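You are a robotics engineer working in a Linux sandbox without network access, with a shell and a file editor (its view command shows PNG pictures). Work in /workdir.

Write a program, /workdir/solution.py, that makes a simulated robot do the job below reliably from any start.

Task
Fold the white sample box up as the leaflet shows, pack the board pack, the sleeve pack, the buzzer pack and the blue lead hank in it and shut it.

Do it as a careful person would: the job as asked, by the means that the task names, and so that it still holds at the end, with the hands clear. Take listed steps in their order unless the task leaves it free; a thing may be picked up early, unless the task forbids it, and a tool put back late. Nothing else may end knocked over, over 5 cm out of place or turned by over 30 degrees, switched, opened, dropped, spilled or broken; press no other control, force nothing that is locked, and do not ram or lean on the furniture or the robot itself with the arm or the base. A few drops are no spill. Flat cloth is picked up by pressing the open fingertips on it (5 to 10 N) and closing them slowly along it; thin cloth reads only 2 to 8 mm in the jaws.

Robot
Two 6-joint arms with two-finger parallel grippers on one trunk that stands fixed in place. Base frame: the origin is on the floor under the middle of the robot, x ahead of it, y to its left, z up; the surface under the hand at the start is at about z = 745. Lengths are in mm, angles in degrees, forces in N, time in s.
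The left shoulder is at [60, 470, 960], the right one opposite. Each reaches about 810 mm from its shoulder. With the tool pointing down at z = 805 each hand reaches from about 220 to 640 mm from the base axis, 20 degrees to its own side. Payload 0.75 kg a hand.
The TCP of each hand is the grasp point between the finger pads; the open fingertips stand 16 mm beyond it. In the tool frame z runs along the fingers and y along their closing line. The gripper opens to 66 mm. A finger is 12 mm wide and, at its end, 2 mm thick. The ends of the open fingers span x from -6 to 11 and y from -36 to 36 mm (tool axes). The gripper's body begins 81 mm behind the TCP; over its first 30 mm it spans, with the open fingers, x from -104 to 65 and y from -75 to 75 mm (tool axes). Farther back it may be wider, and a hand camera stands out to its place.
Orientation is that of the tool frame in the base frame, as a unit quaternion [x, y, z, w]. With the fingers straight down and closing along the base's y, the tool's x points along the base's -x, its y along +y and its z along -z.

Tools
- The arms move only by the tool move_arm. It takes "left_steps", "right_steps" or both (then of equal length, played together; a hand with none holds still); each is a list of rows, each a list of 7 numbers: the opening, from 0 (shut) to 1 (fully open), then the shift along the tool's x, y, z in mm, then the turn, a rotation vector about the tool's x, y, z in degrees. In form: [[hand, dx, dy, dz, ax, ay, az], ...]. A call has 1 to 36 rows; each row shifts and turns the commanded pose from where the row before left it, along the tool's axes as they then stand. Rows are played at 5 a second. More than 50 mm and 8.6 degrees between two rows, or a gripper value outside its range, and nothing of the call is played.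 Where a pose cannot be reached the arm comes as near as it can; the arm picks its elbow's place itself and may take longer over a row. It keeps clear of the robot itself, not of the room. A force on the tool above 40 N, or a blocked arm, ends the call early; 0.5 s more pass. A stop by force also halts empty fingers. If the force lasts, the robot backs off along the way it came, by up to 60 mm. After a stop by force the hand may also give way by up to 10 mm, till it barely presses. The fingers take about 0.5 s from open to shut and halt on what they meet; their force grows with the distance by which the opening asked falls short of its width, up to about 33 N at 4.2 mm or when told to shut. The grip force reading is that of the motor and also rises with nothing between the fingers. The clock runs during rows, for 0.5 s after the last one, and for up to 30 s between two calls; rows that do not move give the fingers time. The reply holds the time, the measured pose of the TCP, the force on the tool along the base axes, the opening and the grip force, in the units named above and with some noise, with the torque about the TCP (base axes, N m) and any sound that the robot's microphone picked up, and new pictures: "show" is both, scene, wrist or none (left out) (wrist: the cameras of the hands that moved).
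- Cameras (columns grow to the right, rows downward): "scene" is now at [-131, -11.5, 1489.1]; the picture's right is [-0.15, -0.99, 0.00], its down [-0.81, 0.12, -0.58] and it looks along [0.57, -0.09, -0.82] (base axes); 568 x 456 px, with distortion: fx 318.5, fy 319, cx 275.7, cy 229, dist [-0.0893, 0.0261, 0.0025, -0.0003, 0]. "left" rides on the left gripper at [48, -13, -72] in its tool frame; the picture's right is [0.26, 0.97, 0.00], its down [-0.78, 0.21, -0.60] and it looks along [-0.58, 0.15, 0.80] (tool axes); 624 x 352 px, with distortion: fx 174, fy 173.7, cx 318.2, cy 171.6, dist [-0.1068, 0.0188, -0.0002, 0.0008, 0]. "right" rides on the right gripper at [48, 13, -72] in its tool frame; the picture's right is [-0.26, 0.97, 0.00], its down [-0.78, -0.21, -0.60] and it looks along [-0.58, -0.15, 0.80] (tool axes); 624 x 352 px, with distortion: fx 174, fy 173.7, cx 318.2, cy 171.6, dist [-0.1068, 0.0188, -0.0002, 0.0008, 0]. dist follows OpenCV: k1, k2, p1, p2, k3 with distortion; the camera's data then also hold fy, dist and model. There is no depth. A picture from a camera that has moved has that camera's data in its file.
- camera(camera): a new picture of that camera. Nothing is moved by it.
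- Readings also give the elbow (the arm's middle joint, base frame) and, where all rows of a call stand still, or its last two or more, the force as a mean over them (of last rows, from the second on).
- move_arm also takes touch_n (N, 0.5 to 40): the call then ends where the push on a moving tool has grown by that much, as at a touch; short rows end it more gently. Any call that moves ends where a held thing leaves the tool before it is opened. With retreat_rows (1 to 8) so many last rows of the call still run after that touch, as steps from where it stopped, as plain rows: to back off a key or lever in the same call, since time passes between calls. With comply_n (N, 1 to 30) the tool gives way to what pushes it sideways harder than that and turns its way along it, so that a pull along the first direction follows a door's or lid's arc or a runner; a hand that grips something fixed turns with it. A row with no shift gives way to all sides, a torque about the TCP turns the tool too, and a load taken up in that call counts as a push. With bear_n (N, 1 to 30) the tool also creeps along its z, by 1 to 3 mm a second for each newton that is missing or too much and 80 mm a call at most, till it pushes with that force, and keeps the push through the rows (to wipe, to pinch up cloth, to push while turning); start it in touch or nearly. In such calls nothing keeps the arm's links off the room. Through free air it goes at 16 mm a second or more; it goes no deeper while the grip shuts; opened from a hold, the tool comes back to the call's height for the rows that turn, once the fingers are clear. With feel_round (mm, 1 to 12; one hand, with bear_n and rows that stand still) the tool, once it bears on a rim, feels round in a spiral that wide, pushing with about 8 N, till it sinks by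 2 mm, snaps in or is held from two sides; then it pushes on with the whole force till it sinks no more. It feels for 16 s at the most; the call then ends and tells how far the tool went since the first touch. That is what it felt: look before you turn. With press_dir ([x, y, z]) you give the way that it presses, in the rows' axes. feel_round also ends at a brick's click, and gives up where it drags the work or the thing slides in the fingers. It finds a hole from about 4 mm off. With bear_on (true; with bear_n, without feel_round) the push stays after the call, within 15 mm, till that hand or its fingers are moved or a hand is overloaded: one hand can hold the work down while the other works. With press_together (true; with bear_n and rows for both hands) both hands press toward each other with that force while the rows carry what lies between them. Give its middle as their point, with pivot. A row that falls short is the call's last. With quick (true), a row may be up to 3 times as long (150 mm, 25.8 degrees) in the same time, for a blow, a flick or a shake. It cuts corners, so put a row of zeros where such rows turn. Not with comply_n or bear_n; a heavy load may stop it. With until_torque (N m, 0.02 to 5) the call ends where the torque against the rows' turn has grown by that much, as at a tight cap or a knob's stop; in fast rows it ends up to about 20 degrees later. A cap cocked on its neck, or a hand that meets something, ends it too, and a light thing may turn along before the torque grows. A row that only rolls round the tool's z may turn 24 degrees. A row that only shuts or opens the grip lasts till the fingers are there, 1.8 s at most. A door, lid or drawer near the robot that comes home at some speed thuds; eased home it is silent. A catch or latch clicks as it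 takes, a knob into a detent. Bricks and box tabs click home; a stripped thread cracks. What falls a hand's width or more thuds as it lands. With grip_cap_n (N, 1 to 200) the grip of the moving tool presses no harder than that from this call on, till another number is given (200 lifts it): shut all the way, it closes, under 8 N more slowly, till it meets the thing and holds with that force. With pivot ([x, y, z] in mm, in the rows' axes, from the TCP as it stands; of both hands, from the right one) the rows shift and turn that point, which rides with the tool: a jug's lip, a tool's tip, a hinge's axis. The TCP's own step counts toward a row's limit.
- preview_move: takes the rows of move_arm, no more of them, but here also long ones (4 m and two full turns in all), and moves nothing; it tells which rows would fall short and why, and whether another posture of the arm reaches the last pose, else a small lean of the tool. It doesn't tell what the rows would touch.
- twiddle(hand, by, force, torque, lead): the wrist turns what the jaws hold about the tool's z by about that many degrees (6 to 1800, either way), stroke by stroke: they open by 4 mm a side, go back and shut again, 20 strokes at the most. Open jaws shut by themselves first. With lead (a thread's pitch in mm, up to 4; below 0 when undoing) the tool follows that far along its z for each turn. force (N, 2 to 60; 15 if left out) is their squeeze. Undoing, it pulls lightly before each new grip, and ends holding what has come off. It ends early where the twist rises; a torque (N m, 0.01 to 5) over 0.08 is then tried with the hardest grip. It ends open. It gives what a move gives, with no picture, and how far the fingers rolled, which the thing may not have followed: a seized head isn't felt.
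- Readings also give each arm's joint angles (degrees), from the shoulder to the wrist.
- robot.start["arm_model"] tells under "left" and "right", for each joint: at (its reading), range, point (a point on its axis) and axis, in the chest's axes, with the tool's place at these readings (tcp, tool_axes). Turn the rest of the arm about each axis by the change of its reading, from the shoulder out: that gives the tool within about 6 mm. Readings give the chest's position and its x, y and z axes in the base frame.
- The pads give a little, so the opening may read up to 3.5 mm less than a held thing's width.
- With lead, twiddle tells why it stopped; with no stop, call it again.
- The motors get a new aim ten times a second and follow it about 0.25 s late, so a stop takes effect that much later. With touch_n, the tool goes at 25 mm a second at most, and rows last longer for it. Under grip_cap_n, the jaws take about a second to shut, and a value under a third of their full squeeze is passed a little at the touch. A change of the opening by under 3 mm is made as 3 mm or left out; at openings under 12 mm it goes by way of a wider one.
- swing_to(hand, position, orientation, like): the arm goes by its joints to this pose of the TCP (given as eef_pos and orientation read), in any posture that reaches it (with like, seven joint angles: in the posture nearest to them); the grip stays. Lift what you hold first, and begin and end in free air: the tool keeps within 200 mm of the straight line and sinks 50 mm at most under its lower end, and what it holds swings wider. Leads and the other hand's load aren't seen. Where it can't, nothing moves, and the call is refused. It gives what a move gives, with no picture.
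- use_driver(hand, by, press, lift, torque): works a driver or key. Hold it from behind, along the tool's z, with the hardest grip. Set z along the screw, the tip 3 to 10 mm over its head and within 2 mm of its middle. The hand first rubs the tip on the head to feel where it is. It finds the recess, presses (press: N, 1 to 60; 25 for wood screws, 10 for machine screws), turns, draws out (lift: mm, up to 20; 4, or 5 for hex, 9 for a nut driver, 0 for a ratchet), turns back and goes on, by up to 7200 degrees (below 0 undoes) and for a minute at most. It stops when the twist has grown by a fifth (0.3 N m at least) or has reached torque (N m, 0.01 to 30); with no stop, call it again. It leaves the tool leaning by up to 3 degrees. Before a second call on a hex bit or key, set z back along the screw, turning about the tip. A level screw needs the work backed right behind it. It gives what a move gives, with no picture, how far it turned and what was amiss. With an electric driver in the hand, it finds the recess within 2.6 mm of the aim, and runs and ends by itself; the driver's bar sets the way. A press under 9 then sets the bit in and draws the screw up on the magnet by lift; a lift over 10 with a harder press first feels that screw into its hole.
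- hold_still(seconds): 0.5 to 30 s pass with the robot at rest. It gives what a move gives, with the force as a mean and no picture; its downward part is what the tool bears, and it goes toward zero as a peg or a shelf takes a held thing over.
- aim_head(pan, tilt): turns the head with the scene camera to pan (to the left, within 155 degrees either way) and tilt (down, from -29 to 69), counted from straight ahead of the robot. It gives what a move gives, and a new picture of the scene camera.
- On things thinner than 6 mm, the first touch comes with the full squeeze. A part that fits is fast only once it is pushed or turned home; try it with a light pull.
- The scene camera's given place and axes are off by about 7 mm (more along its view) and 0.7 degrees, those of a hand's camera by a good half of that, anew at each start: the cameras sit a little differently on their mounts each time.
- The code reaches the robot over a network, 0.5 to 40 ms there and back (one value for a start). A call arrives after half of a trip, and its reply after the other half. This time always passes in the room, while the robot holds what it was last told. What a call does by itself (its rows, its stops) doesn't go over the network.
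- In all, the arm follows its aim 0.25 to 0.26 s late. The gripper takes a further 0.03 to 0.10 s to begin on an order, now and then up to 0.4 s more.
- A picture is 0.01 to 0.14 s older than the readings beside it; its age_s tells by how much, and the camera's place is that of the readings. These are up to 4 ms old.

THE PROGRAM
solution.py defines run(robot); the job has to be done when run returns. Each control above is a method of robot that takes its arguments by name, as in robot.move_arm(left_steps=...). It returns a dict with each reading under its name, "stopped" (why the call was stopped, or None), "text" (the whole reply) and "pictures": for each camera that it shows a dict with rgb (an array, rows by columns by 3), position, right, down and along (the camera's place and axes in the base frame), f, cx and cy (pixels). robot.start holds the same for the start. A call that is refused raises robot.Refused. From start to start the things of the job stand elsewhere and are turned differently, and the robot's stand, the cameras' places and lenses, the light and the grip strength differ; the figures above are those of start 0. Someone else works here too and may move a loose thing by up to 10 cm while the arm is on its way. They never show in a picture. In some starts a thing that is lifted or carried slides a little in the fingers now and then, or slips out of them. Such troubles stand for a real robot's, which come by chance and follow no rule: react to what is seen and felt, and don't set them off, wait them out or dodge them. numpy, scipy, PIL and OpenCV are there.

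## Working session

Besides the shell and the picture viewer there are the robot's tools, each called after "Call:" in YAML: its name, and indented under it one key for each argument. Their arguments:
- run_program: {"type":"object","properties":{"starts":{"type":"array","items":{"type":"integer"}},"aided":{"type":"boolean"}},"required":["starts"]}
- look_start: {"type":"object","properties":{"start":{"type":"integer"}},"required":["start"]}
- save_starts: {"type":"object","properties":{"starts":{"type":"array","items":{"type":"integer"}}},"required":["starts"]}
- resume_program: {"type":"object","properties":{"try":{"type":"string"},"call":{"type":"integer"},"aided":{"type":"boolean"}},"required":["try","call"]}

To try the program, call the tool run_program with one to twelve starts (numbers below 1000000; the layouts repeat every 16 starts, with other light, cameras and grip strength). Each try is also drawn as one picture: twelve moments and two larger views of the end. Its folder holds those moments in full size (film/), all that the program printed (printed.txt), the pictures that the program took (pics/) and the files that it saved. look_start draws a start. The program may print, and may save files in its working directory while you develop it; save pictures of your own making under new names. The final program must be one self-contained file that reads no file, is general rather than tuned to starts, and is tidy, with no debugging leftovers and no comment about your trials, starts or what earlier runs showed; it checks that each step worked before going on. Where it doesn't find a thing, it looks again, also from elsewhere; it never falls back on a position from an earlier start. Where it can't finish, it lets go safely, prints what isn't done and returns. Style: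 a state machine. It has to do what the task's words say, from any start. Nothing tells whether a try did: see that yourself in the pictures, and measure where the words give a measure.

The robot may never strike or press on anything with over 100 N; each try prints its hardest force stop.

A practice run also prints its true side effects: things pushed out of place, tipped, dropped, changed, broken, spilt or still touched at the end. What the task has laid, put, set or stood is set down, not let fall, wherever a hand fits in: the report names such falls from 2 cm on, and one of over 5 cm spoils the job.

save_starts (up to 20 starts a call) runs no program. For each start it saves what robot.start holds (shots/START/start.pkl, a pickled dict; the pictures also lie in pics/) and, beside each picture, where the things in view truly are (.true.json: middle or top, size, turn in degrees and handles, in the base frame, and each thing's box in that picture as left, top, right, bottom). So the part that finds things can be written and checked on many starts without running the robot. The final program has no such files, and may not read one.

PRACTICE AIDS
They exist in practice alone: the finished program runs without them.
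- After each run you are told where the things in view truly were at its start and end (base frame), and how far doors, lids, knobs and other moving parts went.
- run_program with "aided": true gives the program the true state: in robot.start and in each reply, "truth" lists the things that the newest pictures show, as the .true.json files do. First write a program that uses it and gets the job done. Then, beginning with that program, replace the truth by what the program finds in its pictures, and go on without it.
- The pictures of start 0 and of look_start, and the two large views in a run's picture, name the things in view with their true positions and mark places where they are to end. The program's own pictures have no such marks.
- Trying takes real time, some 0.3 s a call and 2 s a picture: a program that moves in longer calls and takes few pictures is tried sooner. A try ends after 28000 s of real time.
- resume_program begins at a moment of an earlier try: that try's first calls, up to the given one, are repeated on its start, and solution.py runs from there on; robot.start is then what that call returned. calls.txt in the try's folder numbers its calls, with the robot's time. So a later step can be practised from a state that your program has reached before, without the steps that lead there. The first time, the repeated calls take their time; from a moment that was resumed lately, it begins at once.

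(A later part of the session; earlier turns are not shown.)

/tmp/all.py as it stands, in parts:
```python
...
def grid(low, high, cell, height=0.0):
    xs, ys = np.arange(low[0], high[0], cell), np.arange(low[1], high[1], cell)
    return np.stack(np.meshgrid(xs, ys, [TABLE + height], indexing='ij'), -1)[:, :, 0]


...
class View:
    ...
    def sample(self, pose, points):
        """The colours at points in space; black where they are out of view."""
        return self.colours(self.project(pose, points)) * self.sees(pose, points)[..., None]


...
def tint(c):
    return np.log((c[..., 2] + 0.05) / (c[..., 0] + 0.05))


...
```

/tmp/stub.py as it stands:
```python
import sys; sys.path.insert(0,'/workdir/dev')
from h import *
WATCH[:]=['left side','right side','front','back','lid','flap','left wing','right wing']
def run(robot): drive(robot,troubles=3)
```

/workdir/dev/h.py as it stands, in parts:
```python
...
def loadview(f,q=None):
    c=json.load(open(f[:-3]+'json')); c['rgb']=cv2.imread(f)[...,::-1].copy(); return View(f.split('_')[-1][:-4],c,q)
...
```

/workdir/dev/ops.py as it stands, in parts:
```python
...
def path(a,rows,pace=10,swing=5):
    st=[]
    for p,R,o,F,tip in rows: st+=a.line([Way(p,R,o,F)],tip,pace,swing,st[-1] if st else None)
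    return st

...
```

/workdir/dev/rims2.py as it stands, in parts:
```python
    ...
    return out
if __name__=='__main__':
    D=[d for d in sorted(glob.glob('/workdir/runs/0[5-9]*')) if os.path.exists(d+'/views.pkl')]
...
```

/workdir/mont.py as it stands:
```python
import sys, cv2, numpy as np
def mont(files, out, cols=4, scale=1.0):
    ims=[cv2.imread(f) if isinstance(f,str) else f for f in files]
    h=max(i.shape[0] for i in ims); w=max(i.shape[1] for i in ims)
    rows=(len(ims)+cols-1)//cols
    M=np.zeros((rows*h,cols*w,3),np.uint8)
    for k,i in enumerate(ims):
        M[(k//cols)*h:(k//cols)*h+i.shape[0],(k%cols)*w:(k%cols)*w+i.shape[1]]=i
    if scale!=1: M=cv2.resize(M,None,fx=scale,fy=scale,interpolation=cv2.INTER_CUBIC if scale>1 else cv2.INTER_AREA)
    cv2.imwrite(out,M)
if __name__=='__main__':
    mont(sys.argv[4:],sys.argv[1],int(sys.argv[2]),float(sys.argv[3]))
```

```bash
cd /workdir && sed -n 361,720p src/e_job.py; cat src/z_run.py
```

```text
        left, right = self.left, self.right
        self.carry(left, self.work_x, 130)
        self.approach(right, self.box.way((-10, -215, 60), leaning(40), 0))
        box, (p, R) = self.box, left.pose(left.goal.q)
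        self.move(right, box.way((-10, -204, 14)), Way(), free=True)
        self.move(left, Way(p + 45 * EZ, turn(box.axes @ rad([-5, -3, 0])) @ R), pace=8)
        self.move(right, box.way((-10, -174, 9)), pace=8)
        self.play({right: right.line([box.way((-10, -167, 22))], pace=2.5),
                   left: left.line([Way(p, turn(box.axes @ rad([0, -3, 0])) @ R)], pace=4)})
        if left.lag()[2] < -9:
            raise Trouble('the box has slid in the left hand')
        self.move(right, box.way((-10, -157, 36)), box.way((-5, -140, 42)), box.way((0, -122, 42)),
                  box.way((10, -105, 40)), box.way((10, -83, 40), push=3 * EY), box.way((10, -200, 40), push=0),
                  box.way((10, -215, 95)), pace=8)
        self.move(left, Way(p, R))

    def draw_front(self):
        """Grip an inner wall that stands up from the flat front wall, and draw both upright."""
        arm, front, top, inner = self.right, *map(self.belief.angle, LOCKED)

        def way(k, off=0.0, opening=None):
            angles = {'front': front + (88 - front) * k, 'top': top * (1 - k), 'inner': inner * (1 - k)}
            axes = leaning(np.clip(90 - sum(angles.values()), -20, 45))
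            point = self.box.local(self.panel('inner', angles=angles).point(0, -165, 0))
            return self.box.way(point - off * axes[:, 2], axes, opening)

        self.carry(self.left, self.work_x, 60)
        self.approach(arm, way(0, 60, 44))
        self.move(arm, way(0), pace=12)
        self.grip(arm, 0.8, 5, 'the inner wall', grip_cap_n=200)
        self.move(arm, *[way(k) for k in np.linspace(0, 1, 19)], *dwell(5), way(0.8), way(0.6), way(0.4), pace=8)
        self.move(arm, *dwell(4, opening=50), way(0.4, 55), pace=12)

    def front(self):
        front, top, inner = map(self.belief.angle, LOCKED)
        if front < 20:
            self.hold_side()
            (self.draw_front if top + inner > 40 else self.scoop_front)()
            if self.see_front({'front': 35}, 'scene', 'right') < 20:
                raise Trouble('the front wall does not come up')
        return 'roll'

    def astride(self, upper, lower, forward=0.0, down=0.0):
        """The right hand's way with its two fingertips at these (y, z) in the box's middle plane."""
        upper, lower = V(0, *upper), V(0, *lower)
        gap = upper - lower
        return self.box.way((upper + lower) / 2, leaning(deg(np.arctan2(gap[2], gap[1]))), min(JAW, norm(gap)),
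                            (0, forward, -down))

    def roll(self):
        """One finger keeps the front wall up while the other turns the inner wall over and down."""
        arm, astride, front = self.right, self.astride, self.belief.angle('front')
        if not 20 <= front < 80:
            return 'front' if front < 20 else 'lock'
        self.hold_side()
        self.carry(self.left, self.work_x, 25)
        self.approach(arm, self.box.way((0, -205, 95), leaning(40), 0), 95)
        box, top, inner, self.heard = self.box, self.belief.angle('top'), self.belief.angle('inner'), ''

        def way(angle, radius, lean, opening):
            a = rad(angle)
            normal = V(0, np.cos(a), -np.sin(a))
            point = V(0, -76 + radius * np.sin(a), 52 + radius * np.cos(a)) - 4.5 * normal
            return box.way(point, leaning(lean), opening, 4 * normal, V(0, opening / 2, 16))

        if top + inner < 30:
            # The fingertips keep to the inner wall's face, since they would catch in a crease.
            sweep = [(130, front - 11)] + [(80, angle) for angle in np.linspace(front - 11, 86, 6)]
            self.move(arm, *[box.way((0, -79 - r * np.cos(rad(a)), r * np.sin(rad(a)))) for r, a in sweep], pace=10)
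            self.move(arm, way(15, 31, 40, 0), way(35, 36, 30, 0), way(60, 36, 20, 20), way(75, 36, 12, 40),
                      way(90, 36, 8, 50), pace=8)
        else:
            self.move(arm, astride((-180, 90), (-201, 45)), astride((-119, 73), (-140, 28)),
                      astride((-89, 73), (-110, 28), 1), astride((-61, 83), (-82, 38), 4), pace=10)
            self.move(arm, astride((-48, 74), (-82, 38), 4, 1), astride((-40, 56), (-82, 38), 4, 3), pace=8)
        # A stiff inner crease is bent over the ears' edges, by letting the front wall lean out a little.
        out = 2.5 if inner < 30 else 0
        self.move(arm, astride((-41, 47), (-88, 44), 1 - out, 4), astride((-43, 37), (-90, 37), -out, 4.5),
                  astride((-46, 26), (-89, 29), -1 - out, 4.5), pace=6)
        # The inner wall's edge drags on the floor, and jams unless it is pushed low down.
        self.move(arm, astride((-52, 17), (-86, 22), -1, 2), astride((-60, 12), (-83, 16)),
                  box.way((0, -75.8, 15), leaning(0), 0, 0), pace=6)
        self.slide_home(0)
        return 'lock'

    def slide_home(self, x):
        """Pinch both walls together, then slide down them with a light grip, which draws the tabs into their slots."""
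        arm, box = self.right, self.box
        self.move(arm, *dwell(5, opening=0), grip_cap_n=200)
        for squeeze, height in ((10, 20), (14, 14), (18, 8)):
            if 6 < arm.opening < 12 and self.heard.count('click') < 2:
                self.move(arm, *dwell(3), grip_cap_n=squeeze)
                self.move(arm, box.way((x, -75.8, height), push=-squeeze * EZ), *dwell(8), pace=3)
        self.move(arm, Way(push=0), *dwell(4, opening=25), box.way((x, -75.8, 95)), grip_cap_n=200)
        if self.see_front(LOCKED, 'right', 'scene') < 80:
            raise Trouble('the inner wall does not stay down')

    def lock(self):
        """Unless both tabs have clicked, slide the inner wall home over each."""
        for x in (-40, 40):
            if self.heard.count('click') < 2:
                self.hold_side()
                self.approach(self.right, self.box.way((x, -75.8, 80), leaning(0), 36), guesses=FRONTS)
                if self.belief.angle('front') < 80:
                    return 'roll'
                self.move(self.right, self.box.way((x, -75.8, 26)), pace=12)
                self.slide_home(x)
        if self.heard.count('click') < 2 and self.tries['lock'] < 3:
            raise Trouble('the tabs have not clicked home')
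        for name, angle in LOCKED.items():
            self.belief.bend(name, angle)
        return 'back'

    # ------------------------------------------------------------ the back wall, the wings and the flap

    def at_flap(self, off=0.0, pitch=0.0, opening=None, push=0.0, **angles):
        return self.panel('flap', pitch, angles).way((0, 296 + off, 0), tool(-EY, x=-EX), opening, -push * EY)

    def back(self):
        """The left hand takes the lid by its flap and raises it with the back wall."""
        left, right, back, lid = self.left, self.right, self.belief.angle('back') - 2, self.belief.angle('lid') - 1
        if back > 30:
            return 'wings'
        self.hold_front()
        self.carry(right, 389, 25)
        pitch = np.clip(27 - back - lid, 0, 30)
        self.travel(left, self.at_flap(55, pitch, JAW, back=back, lid=lid), max(140, self.headroom))
        with self.tipped(pitch):
            self.move(left, self.at_flap(0, pitch, back=back, lid=lid))
            self.holding[left] = 'flap'
            self.grip(left, 0.8, 5, 'the flap', 6)
            stages = [(pitch * max(0, 1 - 2 * k), back + (88 - back) * k, lid + (8 - lid) * min(1, 3 * k))
                      for k in np.linspace(0, 1, 22)]
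            raising = [self.at_flap(0, pitch, back=back, lid=lid) for pitch, back, lid in stages]
            levelling = [self.at_front(pitch) for pitch, _, _ in stages]
            self.play({left: left.line(raising, 30, 7), right: right.line(levelling, 30, 7)})
            self.wait(15)
            self.move(left, self.at_flap(back=88, lid=16), pace=8)
            self.move(left, *[self.at_flap(push=10 * np.sin(np.pi * k), back=88 - 50 * k, lid=16 + 44 * k)
                              for k in np.linspace(0, 1, 12)])
            self.wait(4)
            self.move(left, *[self.at_flap(back=38, lid=60 - 35 * k) for k in np.linspace(0, 1, 8)], pace=30)
        self.belief.bend('back', 37)
        self.belief.bend('lid', 25)
        self.locate('scene', 'left', guesses=LIDS[:3])
        if self.belief.angle('back') < 30:
            raise Trouble('the back wall does not stay up')
        return 'wings'

    def fold_wing(self, s):
        """Grip a wing from the lid's end and twist it so far that it rests a little past square."""
        arm, wing = self.left, HALF[s] + ' wing'
        fingers = V(-s * np.sin(rad(30)), -np.cos(rad(30)), 0)

        def way(angle, off=0.0, opening=None):
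            frame = self.panel(wing, pitch, {wing: angle})
            return frame.way(V(s * 118, 245, 0) - off * fingers, tool(fingers, x=-s * EX), opening)

        self.carry(self.right, *((365, 30, 18) if s > 0 else (389, 30, -5)))
        self.locate('scene', 'right', guesses=angles_of(wing, 45, 88))
        start, pitch = self.belief.angle(wing), np.clip(74 - self.lid_slope, 0, 30)
        self.travel(arm, way(start, 50, JAW), 240)
        with self.tipped(pitch):
            self.move(arm, way(start))
            self.holding[arm] = wing
            self.grip(arm, 0.8, 5, 'the ' + wing, 6)
            self.move(arm, *[way(angle) for angle in np.linspace(start, 164, 23)], swing=8)
            self.wait(15)
            self.move(arm, *[way(angle) for angle in np.linspace(164, 94, 10)], swing=8)
        self.belief.bend(wing, 92)
        self.locate('scene', 'left', guesses=angles_of(wing, 30, 0))
        if self.belief.angle(wing) < 84:
            raise Trouble(f'the {wing} does not stay in')
        self.belief.bend(wing, 92, 1.5)
        self.done.add(wing)

    def bend_flap(self, far, rest, lowered):
        """Bend the flap so far that it springs back to `rest`, while the back wall is lowered by an angle."""
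        arm, back, start = self.left, self.belief.angle('back'), self.belief.angle('flap')
        self.travel(arm, self.at_flap(52, opening=JAW), 250)
        self.move(arm, self.at_flap(2))
        self.holding[arm] = 'flap'
        self.grip(arm, 0.8, 5, 'the flap', 6)
        for relaxed, stages in ((start, np.linspace(0, 1, 16)), (rest + 2, np.linspace(1, 0, 9))):
            self.move(arm, *[self.at_flap(2, back=back - lowered * k, flap=relaxed + (far - relaxed) * k)
                             for k in stages], swing=8)
        self.release(arm)
        self.belief.bend('flap', rest)
        self.locate('scene', 'left', guesses=angles_of('flap', start))
        if abs(self.belief.angle('flap') - rest) > 18:
            raise Trouble('the flap does not stay where it was bent')

    def see_flap(self):
        """Take the box to where the left hand reaches the flap, and tell how far that is bent."""
        self.hold_front()
        self.carry(self.right, 389, 30, -5)
        self.locate('scene', 'right', guesses=angles_of('flap', 0, 25, 53, 72))
        return self.belief.angle('flap')

    def wings(self):
        """Fold the wings in. A flap that is in already would be in the fingers' way, and is bent out again."""
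        if self.tries['flap'] and self.see_flap() > 20:
            self.bend_flap(-50, 0, 0)
        self.hold_front()
        for s in (1, -1):
            if HALF[s] + ' wing' not in self.done:
                self.fold_wing(s)
        return 'flap'

    def flap(self):
        if self.see_flap() < 40:
            self.bend_flap(110, 53, self.belief.angle('back') - 16)
        return 'seat'

    def seat(self):
        """Press the inner wall fully home by its upper edge, with the two fingertips staggered across it."""
        arm = self.right
        self.bring(arm, self.work_x, -10)
        self.park(self.left, height=self.headroom)
        self.approach(arm, self.box.way((0, -25, 80), DOWN, 44))
        above = self.box.way((0, -70, 66), rz(rad(60)) @ DOWN, 14)
        self.move(arm, above, Way(), swing=8, free=True)
        for force in V(22, 25) - 2 * self.tries['seat']:
            self.move(arm, self.box.way((0, -70, 54)), *[Way(push=-k * force * EZ) for k in (0.4, 0.7, 1, 1)], pace=4)
            self.wait(4)
            sunk = arm.lag()[2]
            self.move(arm, Way(push=-force / 2 * EZ), Way(push=0), above)
            if sunk > 6:
                raise Trouble('the fingertips slid off the front wall')
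        self.move(arm, self.box.way((0, -70, 90)))
        self.belief.bend('top', 89)
        self.belief.bend('inner', 90)
        return 'fill'

    # ------------------------------------------------------------ packing and shutting

    def berth(self, pack):
        """The place on the box's floor that is nearest to a pack's own and clear of the packs already there."""
        places = grid((-39, -27), (40, 32), 1)[..., :2].reshape(-1, 2)
        room = np.full(len(places), 8.0)
        for other, spot in self.packed.items():
            size = span(other, spot.yaw) + span(pack, 0)
            room = np.minimum(room, (np.abs(places - spot.point[:2]) - size / 2 - (0, 4)).max(1))
        return self.box.point(*places[np.argmax(room - 0.2 * norm(places - BERTHS[pack], axis=1))], CARD)

    def in_box_frame(self, spot):
        return Spot(self.box.local(spot.point), spot.yaw - self.belief['place'][2])

    def stow(self, pack):
        """Set a pack down in its berth, and look that it lies there clear of where the wings come down."""
        self.pick(pack)
        self.done.add(pack)
        for _ in range(3):
            berth, yaw = self.berth(pack), self.belief['place'][2]
            self.hover(berth, yaw, 63)
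            self.locate('scene', 'right')
            if norm(self.berth(pack) - berth) < 12:
                break
        else:
            raise Trouble('the box keeps moving')
        self.set_down(berth, yaw, 71)
        spot = self.find_inside(pack)
        if not spot:
            raise Trouble(f'the {pack.name} is not seen in the box')
        spot = self.in_box_frame(spot)
        if abs(spot.point[0]) + span(pack, spot.yaw)[0] / 2 > 77:
            raise Trouble(f'the {pack.name} lies too near a side')
        self.packed[pack] = spot

    def fallen_in(self, pack):
        """Where a pack that was lost on its way lies in the box, or None."""
        for x in (50, -20):
            point = self.box.point(x, -5, 100)
            self.travel(self.right, Way(point, self.right.eased(point, DOWN), JAW), 100)
            spot = self.find_inside(pack)
            if spot:
                return spot
        return None

    def fill(self):
        """Stow the packs. One that has fallen into the box is taken up again, unless that keeps failing."""
        self.bring(self.right, self.work_x, -10)
        self.park(self.left, height=self.headroom)
        for pack in self.loose:
            spot = pack in self.done and self.fallen_in(pack)
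            if spot and self.tries['fill'] > 3:
                self.packed[pack] = self.in_box_frame(spot)
                continue
            if spot:
                self.spots[pack] = spot
            self.stow(pack)
        return 'shut'

    def behind_lid(self, back, lid, on_lid=0.0, on_wall=0.0, off=0.0):
        """The left hand's way with one fingertip behind the back wall and the other behind the lid."""
        box, angles = self.box, {'back': back, 'lid': lid}
        wall, top = self.panel('back', angles=angles), self.panel('lid', angles=angles)
        low = box.local(wall.point(0, 111, -CARD / 2))
        high = min((box.local(top.point(0, y, -CARD / 2)) for y in np.arange(170, 200, 0.5)),
                   key=lambda point: abs(norm(point - low) - JAW))
        axes = leaning(max(28, deg(np.arctan2(low[1] - high[1], high[2] - low[2]))) - 90)
        return box.way(high + axes[:, 1] * JAW / 2 - off * axes[:, 2], axes, JAW,
                       on_lid * top.axes[:, 2] @ box.axes - on_wall * EY)

    def shut(self):
        """The left hand brings the lid over, the right hand tucks the flap in and presses the lid down."""
        left, right, astride, behind = self.left, self.right, self.astride, self.behind_lid
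        if WINGS - self.done:
            return 'wings'
        self.bring(right, self.work_x, -10)
        self.approach(right, self.box.way((0, -110, 75), leaning(45), 0), 75)
        self.move(right, self.box.way((0, -90, 38)), self.box.way((0, -82, 38)), pace=10)
        self.locate('scene', 'right', moved=3)
        box, back, lid = self.box, self.belief.angle('back'), self.belief.angle('lid')
        start = behind(back, lid, off=70)
        self.travel(left, start._replace(point=start.point + 60 * box.axes[:, 1]), 240)
        self.move(left, start, behind(back, lid, off=5), free=True)
        closing = [behind(back + (90 - back) * k, lid + (35 - lid) * k, 2 * k) for k in np.linspace(0, 1, 12)]
        closing += [behind(90, 35 + 31 * k, 3, 1.5 * (1 - k)) for k in np.linspace(0, 1, 10)]
        self.move(left, *closing[:-3], Way())
        if left.lag()[2] < -2:
            self.done -= WINGS
            raise Trouble('a wing has caught on a side')
        self.move(left, *closing[-3:])
        for name, angle in (('back', 90), ('lid', 66)):
            self.belief.bend(name, angle)
        self.move(right, box.way((0, -130, 42)), box.way((0, -135, 140), leaning(20)), astride((-38, 145), (-104, 145)),
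                  astride((-38, 106), (-103, 95), 0, 1), pace=15)
        self.move(left, box.way((0, 85, 80), leaning(-45), JAW, 0), box.way((0, 100, 75), opening=0), Way(),
                  box.way((0, 90, 46)), box.way((0, 77, 46)), pace=8)
        self.move(right, astride((-35, 106), (-92, 95), 0, .5), astride((-33, 106), (-82, 92), 0, .5),
                  astride((-30, 106), (-74, 88), .5, .5), astride((-28, 106), (-66, 84), 1, .5),
                  astride((-28, 106), (-62, 81), 1.5, .5), pace=4)
        self.move(right, astride((-31, 96), (-63, 71), 1.5, 1), astride((-34, 84), (-66, 59), 1.5, 1), pace=4)
        self.move(right, astride((-36, 76), (-76, 60), 0, 1.5), astride((-40, 70), (-86, 64), 0, 2),
                  astride((-42, 54), (-88, 60), 0, 3), pace=4)
        self.wait(25)
        self.move(left, box.way((0, 140, 70)), pace=10)
        self.move(right, Way(push=0), box.way((0, -100, 120)), pace=10)
        for name, angle in (('back', 89), ('lid', 92), ('flap', 88)):
            self.belief.bend(name, angle)
        return 'inspect'

    def inspect(self):
        self.park(self.left, self.right)
        self.wait(10)
        self.overview(guesses=LIDS)
        return 'finished' if self.lid_slope > 174 else 'shut'

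    # ------------------------------------------------------------ going from state to state

    def let_go(self):
        """Set down what is carried, open the hands, draw them back along the fingers and park them."""
        if self.load and abs(self.right.opening - self.load[0].width) < 10:
            with contextlib.suppress(Trouble):
                self.put_aside(66)
        self.load = None
        self.holding.clear()
        for arm in (self.right, self.left):
            with contextlib.suppress(Trouble):
                self.move(arm, *dwell(4, opening=min(JAW, arm.opening + 20), push=0), grip_cap_n=200)
        for arm in sorted((self.right, self.left), key=lambda arm: -arm.where()[2]):
            with contextlib.suppress(Trouble):
                self.move(arm, arm.withdrawn(50), pace=12, free=True)
            with contextlib.suppress(Trouble):
                self.park(arm, height=self.headroom)

    def step(self, state):
        """Carry out a state and give the next one. After trouble, let go and see how the box is now."""
        self.tries[state] += 1
        try:
            return getattr(self, state)()
        except Trouble as trouble:
            self.note(state, trouble)
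        self.let_go()
        with contextlib.suppress(Trouble):
            self.overview(moved=12, guesses=DOUBTS.get(state, [{}]))
        return state

    @staticmethod
    def note(state, trouble):
        print(f'{state}: {trouble}')


def run(robot):
    job, state = Job(robot), 'survey'
    while state != 'finished' and job.tries[state] < MOST_TRIES:
        state = job.step(state)
    if state != 'finished':
        job.let_go()
        print('Not done:', ', '.join(dict.fromkeys(list(STATES.values())[list(STATES).index(state):])))
```

```bash
cd /workdir && cat dev/stub.py; echo ------; cat dev/h.py; echo -----; cat dev/ed.py; echo ----; cat dev/lg.sh dev/rl.sh; echo; cat build.py; ls runs/111_start940002/pics | head -40; tail -60 runs/111_start870013/calls.txt | cut -c1-200
```

```text
import sys; sys.path.insert(0,'/workdir/dev')
from h import *
WATCH[:]=['left side','right side','front','top','back','lid','flap','left wing','right wing']
def run(robot): drive(robot,troubles=3)
------
# dev harness: executes src/*, adds logging, checkpoints and dry runs
import sys,pickle,glob,json,os,time,traceback,types
sys.path.insert(0,'/workdir/dev'); sys.path.insert(0,'/workdir')
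for _f in sorted(glob.glob('/workdir/src/*.py')):
    if not _f.endswith('z_run.py'): _src=globals().get('_src','')+open(_f).read()
_src+=open('/workdir/src/z_run.py').read()
open('/tmp/all.py','w').write(_src); exec(compile(_src,'/tmp/all.py','exec'))
from mont import mont
np.set_printoptions(precision=1,suppress=True,linewidth=220)
TN={'left side':'ls','right side':'rs','left front ear':'lfe','right front ear':'rfe','left back ear':'lbe','right back ear':'rbe','front':'fw','top':'top','inner':'in','back':'bw','lid':'lid','left wing':'lw','right wing':'rw','flap':'flap'}
def cname(k): return {'front wall':'front','wall top':'top','inner wall':'inner','back wall':'back'}.get(k,k.replace('lid wing','wing').replace('lid flap','flap'))
LOG=[None]
def log(*a):
    if LOG[0] is None: print(*a)
    else: print(*a,file=LOG[0],flush=True)
class Spy:
    """wraps robot: counts calls, keeps the truth"""
    def __init__(s,robot): s._r=robot; s.start=robot.start; s.n=0; s.truth={}; s.Refused=robot.Refused; s.t=0; s.fresh=set(); s.took(robot.start)
    def took(s,r):
        s.last=r; s.t=r.get('time',s.t); s.fresh=set()
        for t in r.get('truth',[]) or []:
            k=cname(t['name'].replace('white sample box','').strip() or 'box'); s.truth[k]=t; s.fresh.add(k)
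        if r.get('heard'): log('   HEARD',s.n,r['heard'])
        return r
    def __getattr__(s,k):
        f=getattr(s._r,k)
        def g(**a):
            r=f(**a); s.n+=1; return s.took(r)
        return g
def truebox(spy):
    G={'right side':(86.5,0),'left side':(-86.5,0),'back':(0,79),'front':(0,-79),'box':(0,0)}; T=spy.truth
    ks=[k for k in G if k in spy.fresh]
    if len(ks)<3: return None
    A=np.array([G[k] for k in ks],float); B=np.array([T[k].get('pivot',T[k]['centre'])[:2] for k in ks])
    a=(A-A.mean(0))@[1,1j]; b=(B-B.mean(0))@[1,1j]; y=np.angle((b*a.conj()).sum())
    return np.r_[B.mean(0)-rz(y)[:2,:2]@A.mean(0),y]
def overlay(b,v,x=None,sc=2,full=False):
    x=b.x if x is None else x
    im=cv2.resize(v.rgb[...,::-1],None,fx=sc,fy=sc,interpolation=cv2.INTER_CUBIC)
    c=b.contour(v,x)
    P=lambda p:tuple(int(round(a*sc+(sc-1)/2)) for a in p)
    if full:
        for p in v.project(b.camera(v,x),b.rim(x)): cv2.circle(im,P(p),0,(255,0,0),-1)
    if len(c.pick):
        off,found=b.find_edges(v,c,2.5)
        for p,o,f,sh in zip(c.uv,off,found,c.shade): cv2.circle(im,P(p),1,((200,200,0) if sh else (0,200,0)) if f and abs(o)<1.2 else (255,0,255) if sh else (0,0,255),-1)
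    return im
def loadview(f,q=None):
    c=json.load(open(f[:-3]+'json')); c['rgb']=cv2.imread(f)[...,::-1].copy(); return View(f.split('_')[-1][:-4],c,q)
def records(path):
    with open(path,'rb') as fh:
        try:
            while 1: yield pickle.load(fh)
        except EOFError: pass
def setb(b,r):
    if 'belief' in r:
        d=copy.deepcopy(r['belief']); vars(b).update(d)
        if 'backdrop' in d: b.table=Table(d['backdrop'][0]-4,r.get('vars',{}).get('right_edge',-400),d['backdrop'][1]+4,-100); del b.backdrop
        else: b.table=Table(*d['table'])
        return
    old=['box','creases','scene mount','scene glare',None,'left joints','left mount','left glare','right joints','right mount','right glare']; n=0; I=[];O=[]
    for k in old:
        m=6 if k is None else len(b.at[k])
        if k: I+=list(b.at[k]); O+=range(n,n+m)
        n+=m
    b.x[I]=r['x'][O]; b.cov[np.ix_(I,I)]=r['cov'][np.ix_(O,O)]; b.backdrop=r['backdrop']; b.calibrated=b.cov[b.at['left mount'][0],b.at['left mount'][0]]<1e-6; b.adopt(Fit(b.x,b.cov,0,0))
    for k in CREASES:
        i=b.crease(k)
        if b.cov[i,i]>1e-7: b.creep[i]=rad(4 if 'ear' in k else 1)
        elif 'ear' in k and b.angle(k): b.creep[i]=rad(1.5)
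def rundir(r): return r if os.path.isdir(r) else sorted(glob.glob(f'/workdir/runs/{r}*'))[-1]
def views(run):
    """(picture number, view, belief before it, truth) of a run"""
    d=rundir(run); out={}
    for r in records(d+'/views.pkl'):
        b=Belief(); setb(b,r); v=View(r['name'],{**r['pic'],'rgb':cv2.imdecode(r['png'],1)},r['q']); v.rec=r; out[r['n']]=(v,b,r['truth'])
    return out
BYNAME={p.name:p for p in PACKS}
def site():
    fr=[f for f in traceback.extract_stack() if f.filename.endswith('all.py') and f.name not in('move','play','travel','look','sight','locate','grip','wait','approach','see_front','overview','call','<listcomp>','<genexpr>','run')]
    return f'{fr[-1].name}:{fr[-1].lineno}' if fr else 'exp'
_best=best_spot; LASTSPOT=[]
def best_spot(scores,least,points,base,taken):
    LASTSPOT[:]=_best(scores,-1,points,base,taken),np.max(scores); return _best(scores,least,points,base,taken)
def _logged(fn):
    def g(belief,view,pack,*a,**k):
        r=fn(belief,view,pack,*a,**k); t=SPY[0].truth.get(pack.name) if SPY else None; sp,score=LASTSPOT
        if SPY: log(f'    {pack.name[:6]} {fn.__name__[5:]} {score:.2f} {"at" if r else "NONE"}',sp.point[:2],round(deg(sp.yaw)),*(('err',(sp.point-t['centre'])[:2],round((deg(sp.yaw)-t['yaw']+90)%180-90),'tilt',t['tilt'],'z',t['centre'][2]) if t and pack.name in SPY[0].fresh else ()))
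        return r
    return g
find_on_table,find_in_box=_logged(find_on_table),_logged(find_in_box)
SPY=[]; WATCH=[]; ARGS=[]
class Dev(Job):
    def __init__(s,robot):
        super().__init__(Spy(robot)); SPY[:]=[s.robot]
    def play(s,plans,**k):
        try: super().play(plans,**k)
        finally:
            for a in plans: log(f'[{s.robot.n}] {site()} {a.hand[0]}',s.box.local(a.where(a.goal.tip)),'lag',a.lag()@s.box.axes,'o',a.opening,'F',round(norm(s.robot.last[a.hand+'_contact_force'])),s.watch())
    def watch(s):
        r=s.robot; t=truebox(r); ks=[k for k in WATCH if k in r.truth]
        return ' '.join(f"{TN[k]}{'' if k in r.fresh else '?'}={r.truth[k]['now']:.0f}" for k in ks if abs(r.truth[k]['now'])>.5)
    def look(s,name,aim=None):
        v=super().look(name,aim); r=s.robot; b=s.belief; pic={k:x for k,x in r.last['pictures'][name].items() if k!='rgb'}
        with open('views.pkl','ab') as f: pickle.dump(dict(n=r.n,name=name,pic=pic,png=cv2.imencode('.png',v.rgb)[1],q=v.q,belief={**vars(b),'table':tuple(b.table)},truth={k:r.truth[k] for k in r.fresh},site=site(),args=ARGS[-1] if ARGS else None,held=bool(s.holding),all=r.truth),f)
        return v
    def report(s,tag):
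        r,b=s.robot,s.belief; t=truebox(r); P=V(1,1,180/np.pi)
        log(f'[{r.n}] {site()} {tag}',b['place']*P,*(('err',(b['place']-t)*P) if t is not None else ()),
            ' '.join(f"{TN[k]}={b.angle(k):.0f}/{r.truth[k]['now']:.0f}" for k in CREASES if k in r.truth and (abs(r.truth[k]['now']-b.angle(k))>3.5 or b.cov[b.crease(k),b.crease(k)]>rad(1.5)**2 or k in WATCH and b.angle(k))))
    def sight(s,camera,**k):
        ARGS.append(k); v=super().sight(camera,**k); ARGS.clear(); s.report(f'SEE {camera} {FITS[-1] if v else ("FAIL",TRIED[-4:])}'); return v
    def calibrate_arm(s,arm,target):
        n=len(FITS)
        try: super().calibrate_arm(arm,target)
        finally: b=s.belief; s.report(f'CAL {FITS[n:]} {deg(b[arm.hand+" joints"])} {b[arm.hand+" mount"][:3]} z {b["box"][3]:.1f} glare {b[arm.hand+" glare"]}')
    def peek(s,*cams):
        for c in cams or ('scene',): s.look(c); s.report('peek')
    def save(s,state):
        r=s.robot.hold_still(seconds=.5)
        d={k:v for k,v in vars(s).items() if k not in('note','robot','belief','arms','left','right','packed','spots','holding','load','done')}
        st=dict(state=state,key=(r['time'],*r['left_eef_pos'],*r['right_eef_pos']),belief={**vars(s.belief),'table':tuple(s.belief.table)},n=s.robot.n,truth=s.robot.truth,vars=d,
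                packed={p.name:tuple(v) for p,v in s.packed.items()},done=[getattr(k,'name',k) for k in s.done],spots={p.name:tuple(v) for p,v in s.spots.items()},holding={a.hand:v for a,v in s.holding.items()},
                arms={h:dict(goal=tuple(a.goal),lean=a.lean,command=a.command,doubt=a.doubt) for h,a in s.arms.items()})
        with open('ck2.pkl','ab') as f: pickle.dump(st,f)
        log(f'== {state}: call {s.robot.n} t={r["time"]:.0f}')
    def load_(s,st):
        setb(s.belief,st); s.robot.n=st['n']; s.robot.truth={**st['truth'],**s.robot.truth}; vars(s).update(st['vars'])
        s.packed={BYNAME[n]:Spot(*v) if len(v)==2 else Spot(v,0.) for n,v in st.get('packed',{}).items()}; s.done={BYNAME.get(k,k) for k in st.get('done',s.done)}; s.spots={BYNAME[n]:Spot(*v[:2]) for n,v in st['spots'].items()}; s.holding={s.arms[h]:v for h,v in st['holding'].items()}
        for h,a in s.arms.items():
            d=st['arms'][h]; a.goal=Step(*d['goal']); a.lean,a.command,a.doubt=d['lean'],d['command'],d['doubt']
        return st['state']
    def restore(s):
        r=s.robot.start
        if r['time']==0: return 'survey'
        key=V(r['time'],*r['left_eef_pos'],*r['right_eef_pos'])
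        for f in sorted(glob.glob('/workdir/runs/*/ck2.pkl'))[::-1]:
            for st in records(f):
                d=np.abs(V(*st['key'])-key)
                if d[0]<.06 and d[1:].max()<.8: return s.load_(st)
        raise SystemExit('no checkpoint')
FITS,TRIED=[],[]
_adopt,_fit=Belief.adopt,Belief.fit
def _a(s,f): FITS.append((f.good,f.bad)); _adopt(s,f)
def _f(s,*a,**k): f=_fit(s,*a,**k); TRIED.append((f.good,f.bad)); return f
Belief.adopt,Belief.fit=_a,_f
def drive(robot,stop='finished',first=None,troubles=2,cls=None):
    LOG[0]=open('log.txt','w'); j=(cls or Dev)(robot); state=j.restore(); state=first or state; t0=time.time(); n=[0]
    def note(state,e):
        m=f'TROUBLE in {state} call {j.robot.n}: {e} '+str([t.lineno for t in traceback.extract_tb(e.__traceback__) if t.filename.endswith('all.py')][1:]); log(m); print(m); n[0]+=1
        j.peek('scene','left','right')
    j.note=note
    while state not in (stop,'finished') and j.tries[state]<MOST_TRIES and n[0]<=troubles:
        try: state=j.step(state)
        except Exception: log(traceback.format_exc()); print(traceback.format_exc(-2)); break
        j.save(state)
    print('ended at',state,'t',round(j.robot.t),'calls',j.robot.n,'real',round(time.time()-t0))
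    return j

def ticket():
    import fcntl
    with open('/tmp/ticket','a+') as f:
        fcntl.flock(f,fcntl.LOCK_EX); f.seek(0); n=len(f.read()); f.write('x'); return n
def faulty(plan):
    """plan: 'state.function.k.fraction[d]' items; the k-th move of that function in that state is cut short (d: its load is dropped)"""
    F={}
    for w in plan.split():
        st,fn,k,fr=w.split('.'); F[st,fn,int(k)]=int(fr.rstrip('d'))/100,fr.endswith('d')
    class Faulty(Dev):
        seen=Counter(); now=[None]
        def step(s,state): s.now[0]=state; return super().step(state)
        def play(s,plans,**k):
            key=s.now[0],site().split(':')[0]; s.seen[key]+=1; f=F.pop((*key,s.seen[key]),None)
            if not f: return super().play(plans,**k)
            k.pop('free',None); super().play({a:st[:max(1,int(len(st)*f[0]))] for a,st in plans.items()},**k)
            if f[1]:
                a=s.right; super().play({a:a.line(dwell(4,opening=a.opening+14)+dwell(4,opening=0))})
            for a in s.arms.values(): a.halt(settled=True)
            raise Trouble(f'FAULT {key[1]}.{s.seen[key]}')
    print('plan',plan); return Faulty
-----
def sub(p,*pairs):
    s=open(p).read()
    for a,b in pairs:
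        assert s.count(a)==1,(s.count(a),a)
        s=s.replace(a,b)
    open(p,'w').write(s)
def between(p,a,b,new):
    s=open(p).read(); i=s.index(a); j=s.index(b,i) if b else len(s); open(p,'w').write(s[:i]+new+s[j:])
A,B,C,D,E,Z=('/workdir/src/'+n for n in ('a_base.py','b_model.py','c_motion.py','d_bench.py','e_job.py','z_run.py'))
----
#!/bin/bash
# lg.sh RUN from to [width]
awk -v a=$2 -v b=$3 '{ if (match($0,/^\[[0-9]+\]/)) n=substr($0,2,RLENGTH-2)+0; if (n>=a && n<=b) print }' $(ls -d /workdir/runs/$1* | tail -1)/log.txt | grep -v "peek\|park:\|let_go\|^==" | tr -s ' ' | cut -c1-${4:-140}
#!/bin/bash
for r in "$@"; do for d in runs/$r*; do echo $d; grep -E "^\[[0-9]+\] (roll|slide_home|lock):|HEARD|TROUBLE" $d/log.txt | tr -s ' ' | sed 's/ [lr]s?*=.*//' | cut -c1-130; done; done

import glob,sys
src=open('/workdir/src/head.txt').read()+''.join(open(f).read() for f in sorted(glob.glob('/workdir/src/*.py')))
compile(src,'solution.py','exec'); open(sys.argv[1] if len(sys.argv)>1 else '/workdir/solution.py','w').write(src); print(len(src.splitlines()),'lines, widest',max(map(len,src.splitlines())))
000_left.json
000_left.png
000_right.json
000_right.png
000_scene.json
000_scene.png
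002_scene.json
002_scene.png
003_scene.json
003_scene.png
005_left.json
005_left.png
008_left.json
008_left.png
011_left.json
011_left.png
013_left.json
013_left.png
016_left.json
016_left.png
024_scene.json
024_scene.png
025_scene.json
025_scene.png
027_left.json
027_left.png
030_left.json
030_left.png
033_left.json
033_left.png
035_left.json
035_left.png
038_left.json
038_left.png
046_scene.json
046_scene.png
047_scene.json
047_scene.png
049_left.json
049_left.png
303 752.7 s move_arm
304 755.4 s move_arm
305 759.3 s move_arm
306 759.3 s camera
307 761.3 s move_arm
308 762.8 s move_arm
309 765.3 s move_arm
310 765.3 s camera
311 768.2 s move_arm
312 768.2 s camera
313 769.4 s move_arm
314 770.9 s move_arm
315 773.8 s move_arm
316 778.3 s move_arm
317 778.3 s camera
318 780.3 s move_arm
319 781.8 s move_arm
320 784.5 s move_arm
321 784.5 s camera
322 784.8 s camera
323 787.7 s move_arm
324 787.7 s camera
325 789.6 s move_arm
326 789.6 s camera
327 794.6 s move_arm
328 796.5 s move_arm
329 801.0 s move_arm
330 802.2 s move_arm
331 806.6 s move_arm
332 809.9 s move_arm
333 812.5 s move_arm
334 816.0 s move_arm
335 817.3 s move_arm
336 818.6 s move_arm
337 820.1 s move_arm
338 823.5 s move_arm
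339 825.0 s move_arm
340 828.7 s move_arm
341 829.7 s aim_head
342 830.7 s camera
343 834.0 s move_arm
344 834.0 s camera
345 834.5 s camera
346 836.4 s move_arm
347 836.4 s camera
348 841.1 s move_arm
349 843.0 s move_arm
350 847.5 s move_arm
351 848.7 s move_arm
352 853.0 s move_arm
353 856.3 s move_arm
354 859.3 s move_arm
355 861.3 s move_arm
356 863.8 s move_arm
357 889.3 s hold_still
358 891.2 s move_arm
359 893.5 s move_arm
360 896.9 s move_arm
361 907.4 s hold_still
362 908.4 s aim_head
```

```bash
cd /workdir && cat > /tmp/m.py <<'E'
import sys,glob,cv2,numpy as np
def mont(files,out,cols=3,sc=1.0):
    ims=[cv2.imread(f) for f in files]; H=max(i.shape[0] for i in ims); W=max(i.shape[1] for i in ims); T=[]
    for f,i in zip(files,ims):
        t=np.zeros((H,W,3),np.uint8); t[:i.shape[0],:i.shape[1]]=i; cv2.putText(t,f.split('/')[-1][:-4],(4,18),0,.6,(0,0,255),2); T.append(cv2.resize(t,None,fx=sc,fy=sc,interpolation=cv2.INTER_AREA))
    while len(T)%cols: T.append(np.zeros_like(T[0]))
    cv2.imwrite(out,np.vstack([np.hstack(T[i:i+cols]) for i in range(0,len(T),cols)]))
if __name__=='__main__': mont(sys.argv[4:],sys.argv[1],int(sys.argv[2]),float(sys.argv[3]))
E
d=runs/111_start940002/pics; python3 /tmp/m.py /tmp/a.png 3 0.8 $d/003_scene.png $d/005_left.png $d/008_left.png $d/011_left.png $d/013_left.png $d/016_left.png
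d=runs/111_start870013/pics; ls $d | grep png | tail -14; python3 /tmp/m.py /tmp/b.png 3 0.8 $(ls $d/*.png | tail -9); cp dev/stub.py solution.py
```

```text
347_scene.png
351_right.png
353_right.png
358_scene.png
362_right.png
363_scene.png
365_right.png
367_scene.png
382_scene.png
383_scene.png
385_right.png
386_scene.png
388_scene.png
404_scene.png
```

View /tmp/a.png

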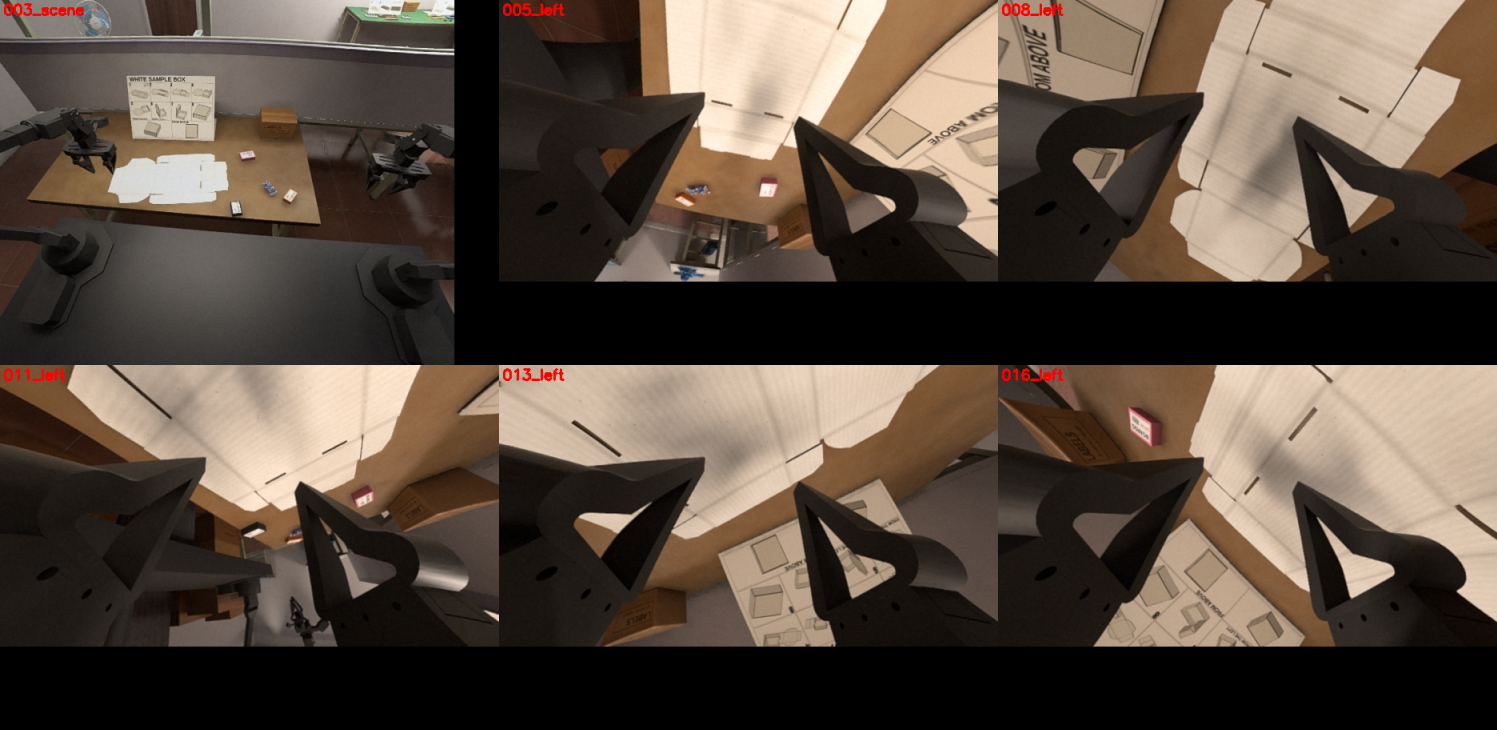

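View /tmp/b.png

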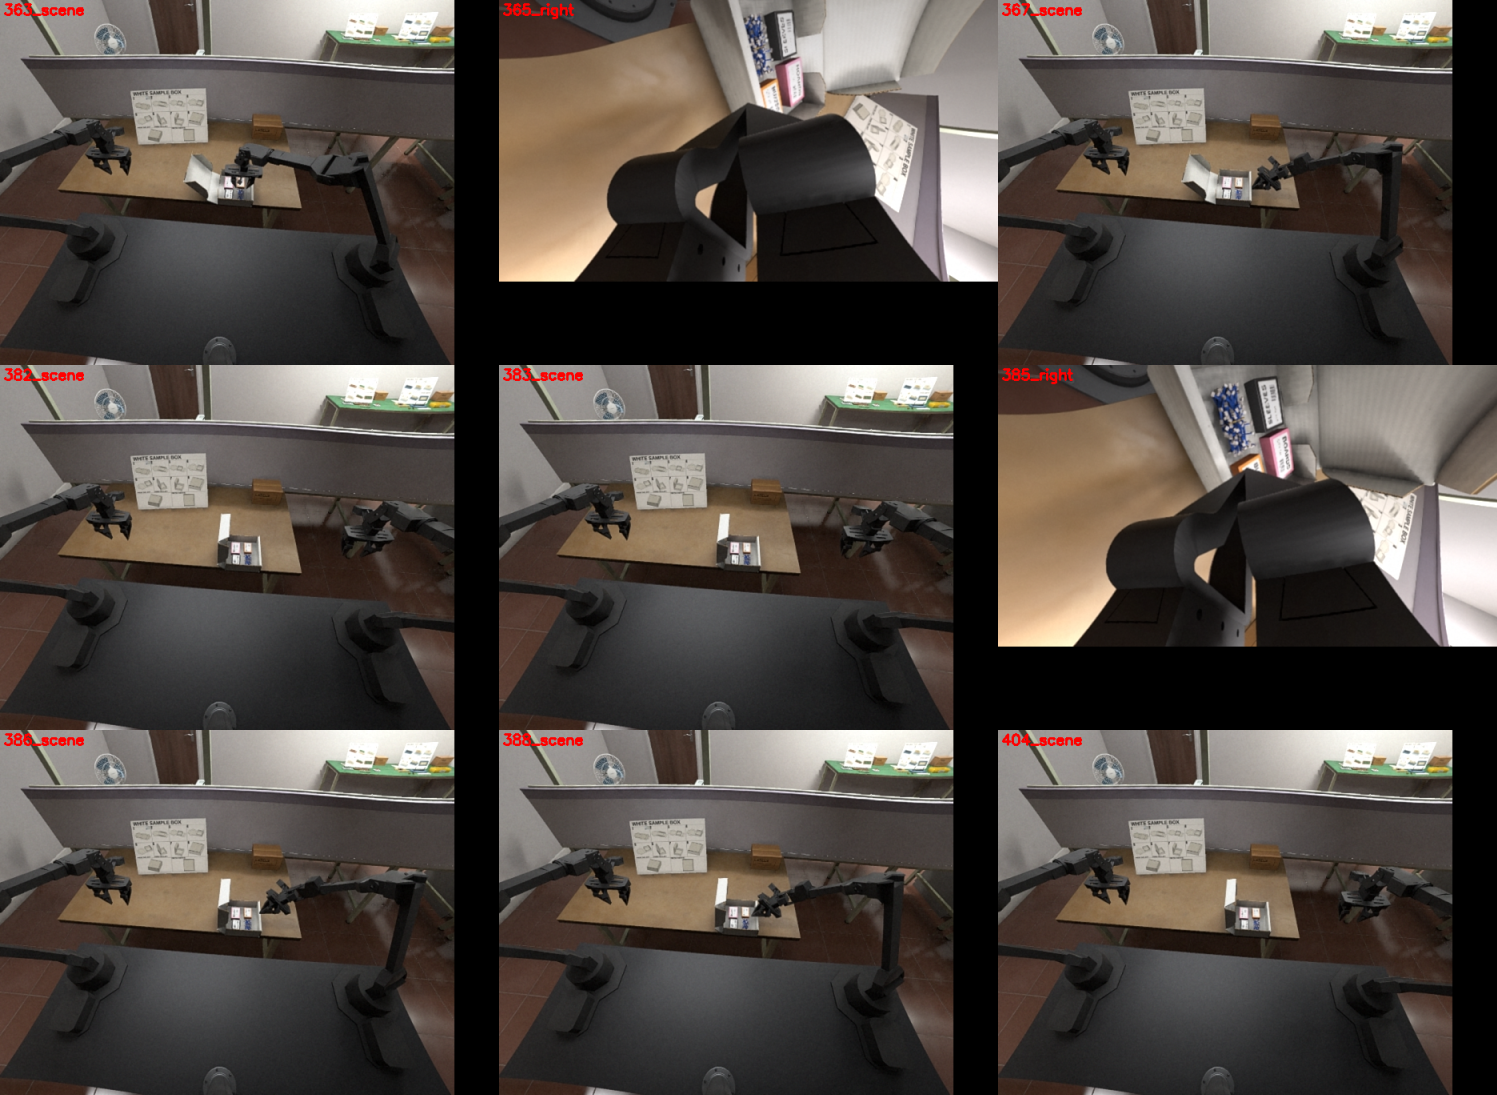

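```bash
cd /workdir && cat > /tmp/c.py <<'E'
import sys; sys.path.insert(0,'/workdir/dev')
from h import *
np.set_printoptions(precision=2)
for n in ('003_scene','005_left','008_left','011_left','013_left','016_left','000_right'):
    v=loadview(f'/workdir/runs/111_start940002/pics/{n}.png'); raw=cv2.GaussianBlur(v.rgb.astype(np.float32),(0,0),.7); ref=np.median(raw[v.image[...,1]>.1]/v.image[v.image[...,1]>.1],0)
    v.image=raw; c=v.sample((v.place,v.axes),grid((280,-300),(560,560),8)).reshape(-1,3); c=c[c[:,1]>50]
    print(n,ref,np.histogram(tint(c),np.arange(-1.1,.2,.1))[0])
E
python3 /tmp/c.py
```

```text
003_scene [146.55 118.18  85.12] [   0    3    0    9  153 1306  206   56   44   79 1175  505]
005_left [150.39 107.25  68.66] [  7   5 455 666 102  35  22  53 545 312   8   5]
008_left [195.79 174.69 153.83] [   0   43  129   22   11    5   11   27 1511    6    0    0]
011_left [141.18  99.44  67.49] [  5  47 366 238  82  76  63 138 820  49   4   4]
013_left [201.93 179.46 158.04] [  0   6  33  22  17   4   2  17 706   0   0   0]
016_left [206.41 183.56 161.61] [  0   0  10  73  71   2   1  12 801   5   0   0]
000_right [137.67  99.68  68.07] [   5    6   74  638  597  111   45   51  126 1042   18    7]
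```

Call:
run_program:
  starts: [870013]
  aided: true

```text
start 870013: the program ran to its end; ended at 864 s after 349 calls; force stops 0; side effects: none; picture: runs/112_start870013/film.png
truly, at the start (base frame, mm): white sample box middle [486.0, 340.0, 746.0], turned 13.0 degrees; board pack middle [460.0, -228.0, 755.0], turned 62.0 degrees; white sample box inside top [486.0, 341.0, 748.0], turned 13.0 degrees; sleeve pack middle [437.0, 85.0, 754.0], turned 168.0 degrees; buzzer pack middle [609.0, -79.0, 754.0], turned 88.0 degrees; blue lead hank middle [470.0, -88.0, 755.0], turned -127.0 degrees; white sample box left side middle [377.0, 314.0, 746.0], turned to 0.0 degrees (shut 90.0, open 0.0); white sample box left front ear middle [401.0, 212.0, 746.0], turned to -0.0 degrees (shut 90.0, open 0.0); white sample box front wall middle [510.0, 238.0, 746.0], turned to -0.0 degrees (shut 90.0, open 0.0); white sample box wall top middle [517.0, 210.0, 746.0], turned to -0.0 degrees (shut 90.0, open 0.0); white sample box left back ear middle [353.0, 416.0, 746.0], turned to 0.0 degrees (shut 90.0, open 0.0); white sample box inner wall middle [523.0, 182.0, 746.0], turned to -0.0 degrees (shut 90.0, open 0.0); white sample box back wall middle [462.0, 442.0, 746.0], turned to -0.0 degrees (shut 90.0, open 0.0); white sample box right side middle [595.0, 366.0, 746.0], turned to -0.0 degrees (shut 90.0, open 0.0); white sample box right front ear middle [619.0, 263.0, 746.0], turned to -0.0 degrees (shut 90.0, open 0.0); white sample box right back ear middle [571.0, 467.0, 746.0], turned to 0.0 degrees (shut 90.0, open 0.0)
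truly, at the end (base frame, mm): white sample box middle [405.0, -24.0, 746.0], turned -2.0 degrees; board pack middle [435.0, 9.0, 758.0], turned -2.0 degrees; white sample box inside top [405.0, -22.0, 748.0], turned -2.0 degrees; sleeve pack middle [364.0, 7.0, 757.0], turned 177.0 degrees; buzzer pack middle [441.0, -49.0, 757.0], turned -1.0 degrees; blue lead hank middle [369.0, -46.0, 758.0], turned 179.0 degrees; white sample box wall top middle [402.0, -100.0, 798.0], turned to 90.2 degrees (shut 90.0, open 0.0); white sample box left front ear middle [345.0, -98.0, 772.0], turned to 89.6 degrees (shut 90.0, open 0.0); white sample box front wall middle [402.0, -103.0, 772.0], turned to 89.4 degrees (shut 90.0, open 0.0); white sample box inner wall middle [402.0, -96.0, 772.0], turned to 89.0 degrees (shut 90.0, open 0.0); white sample box left back ear middle [349.0, 54.0, 772.0], turned to 89.5 degrees (shut 90.0, open 0.0); white sample box back wall middle [407.0, 56.0, 772.0], turned to 87.7 degrees (shut 90.0, open 0.0)
truly, parts that move: white sample box left side turns from 90 (shut) to 0 (open) degrees: 0 at the start, 0 to 152.9 on the way, 89.7 at the end; white sample box left front ear turns from 90 (shut) to 0 (open) degrees: -0 at the start, -52.1 to 142.2 on the way, 89.6 at the end; white sample box front wall turns from 90 (shut) to 0 (open) degrees: -0 at the start, -1.6 to 90.2 on the way, 89.4 at the end; white sample box wall top turns from 90 (shut) to 0 (open) degrees: -0 at the start, -0.2 to 90.5 on the way, 90.2 at the end; white sample box left back ear turns from 90 (shut) to 0 (open) degrees: 0 at the start, -52.1 to 142.9 on the way, 89.5 at the end; white sample box inner wall turns from 90 (shut) to 0 (open) degrees: -0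 at the start, -0.1 to 111.2 on the way, 89 at the end; white sample box back wall turns from 90 (shut) to 0 (open) degrees: -0 at the start, -0.8 to 90.5 on the way, 87.7 at the end; white sample box right side turns from 90 (shut) to 0 (open) degrees: -0 at the start, -0 to 153 on the way, 90.1 at the end
ended at finished t 864 calls 349 real 505
```

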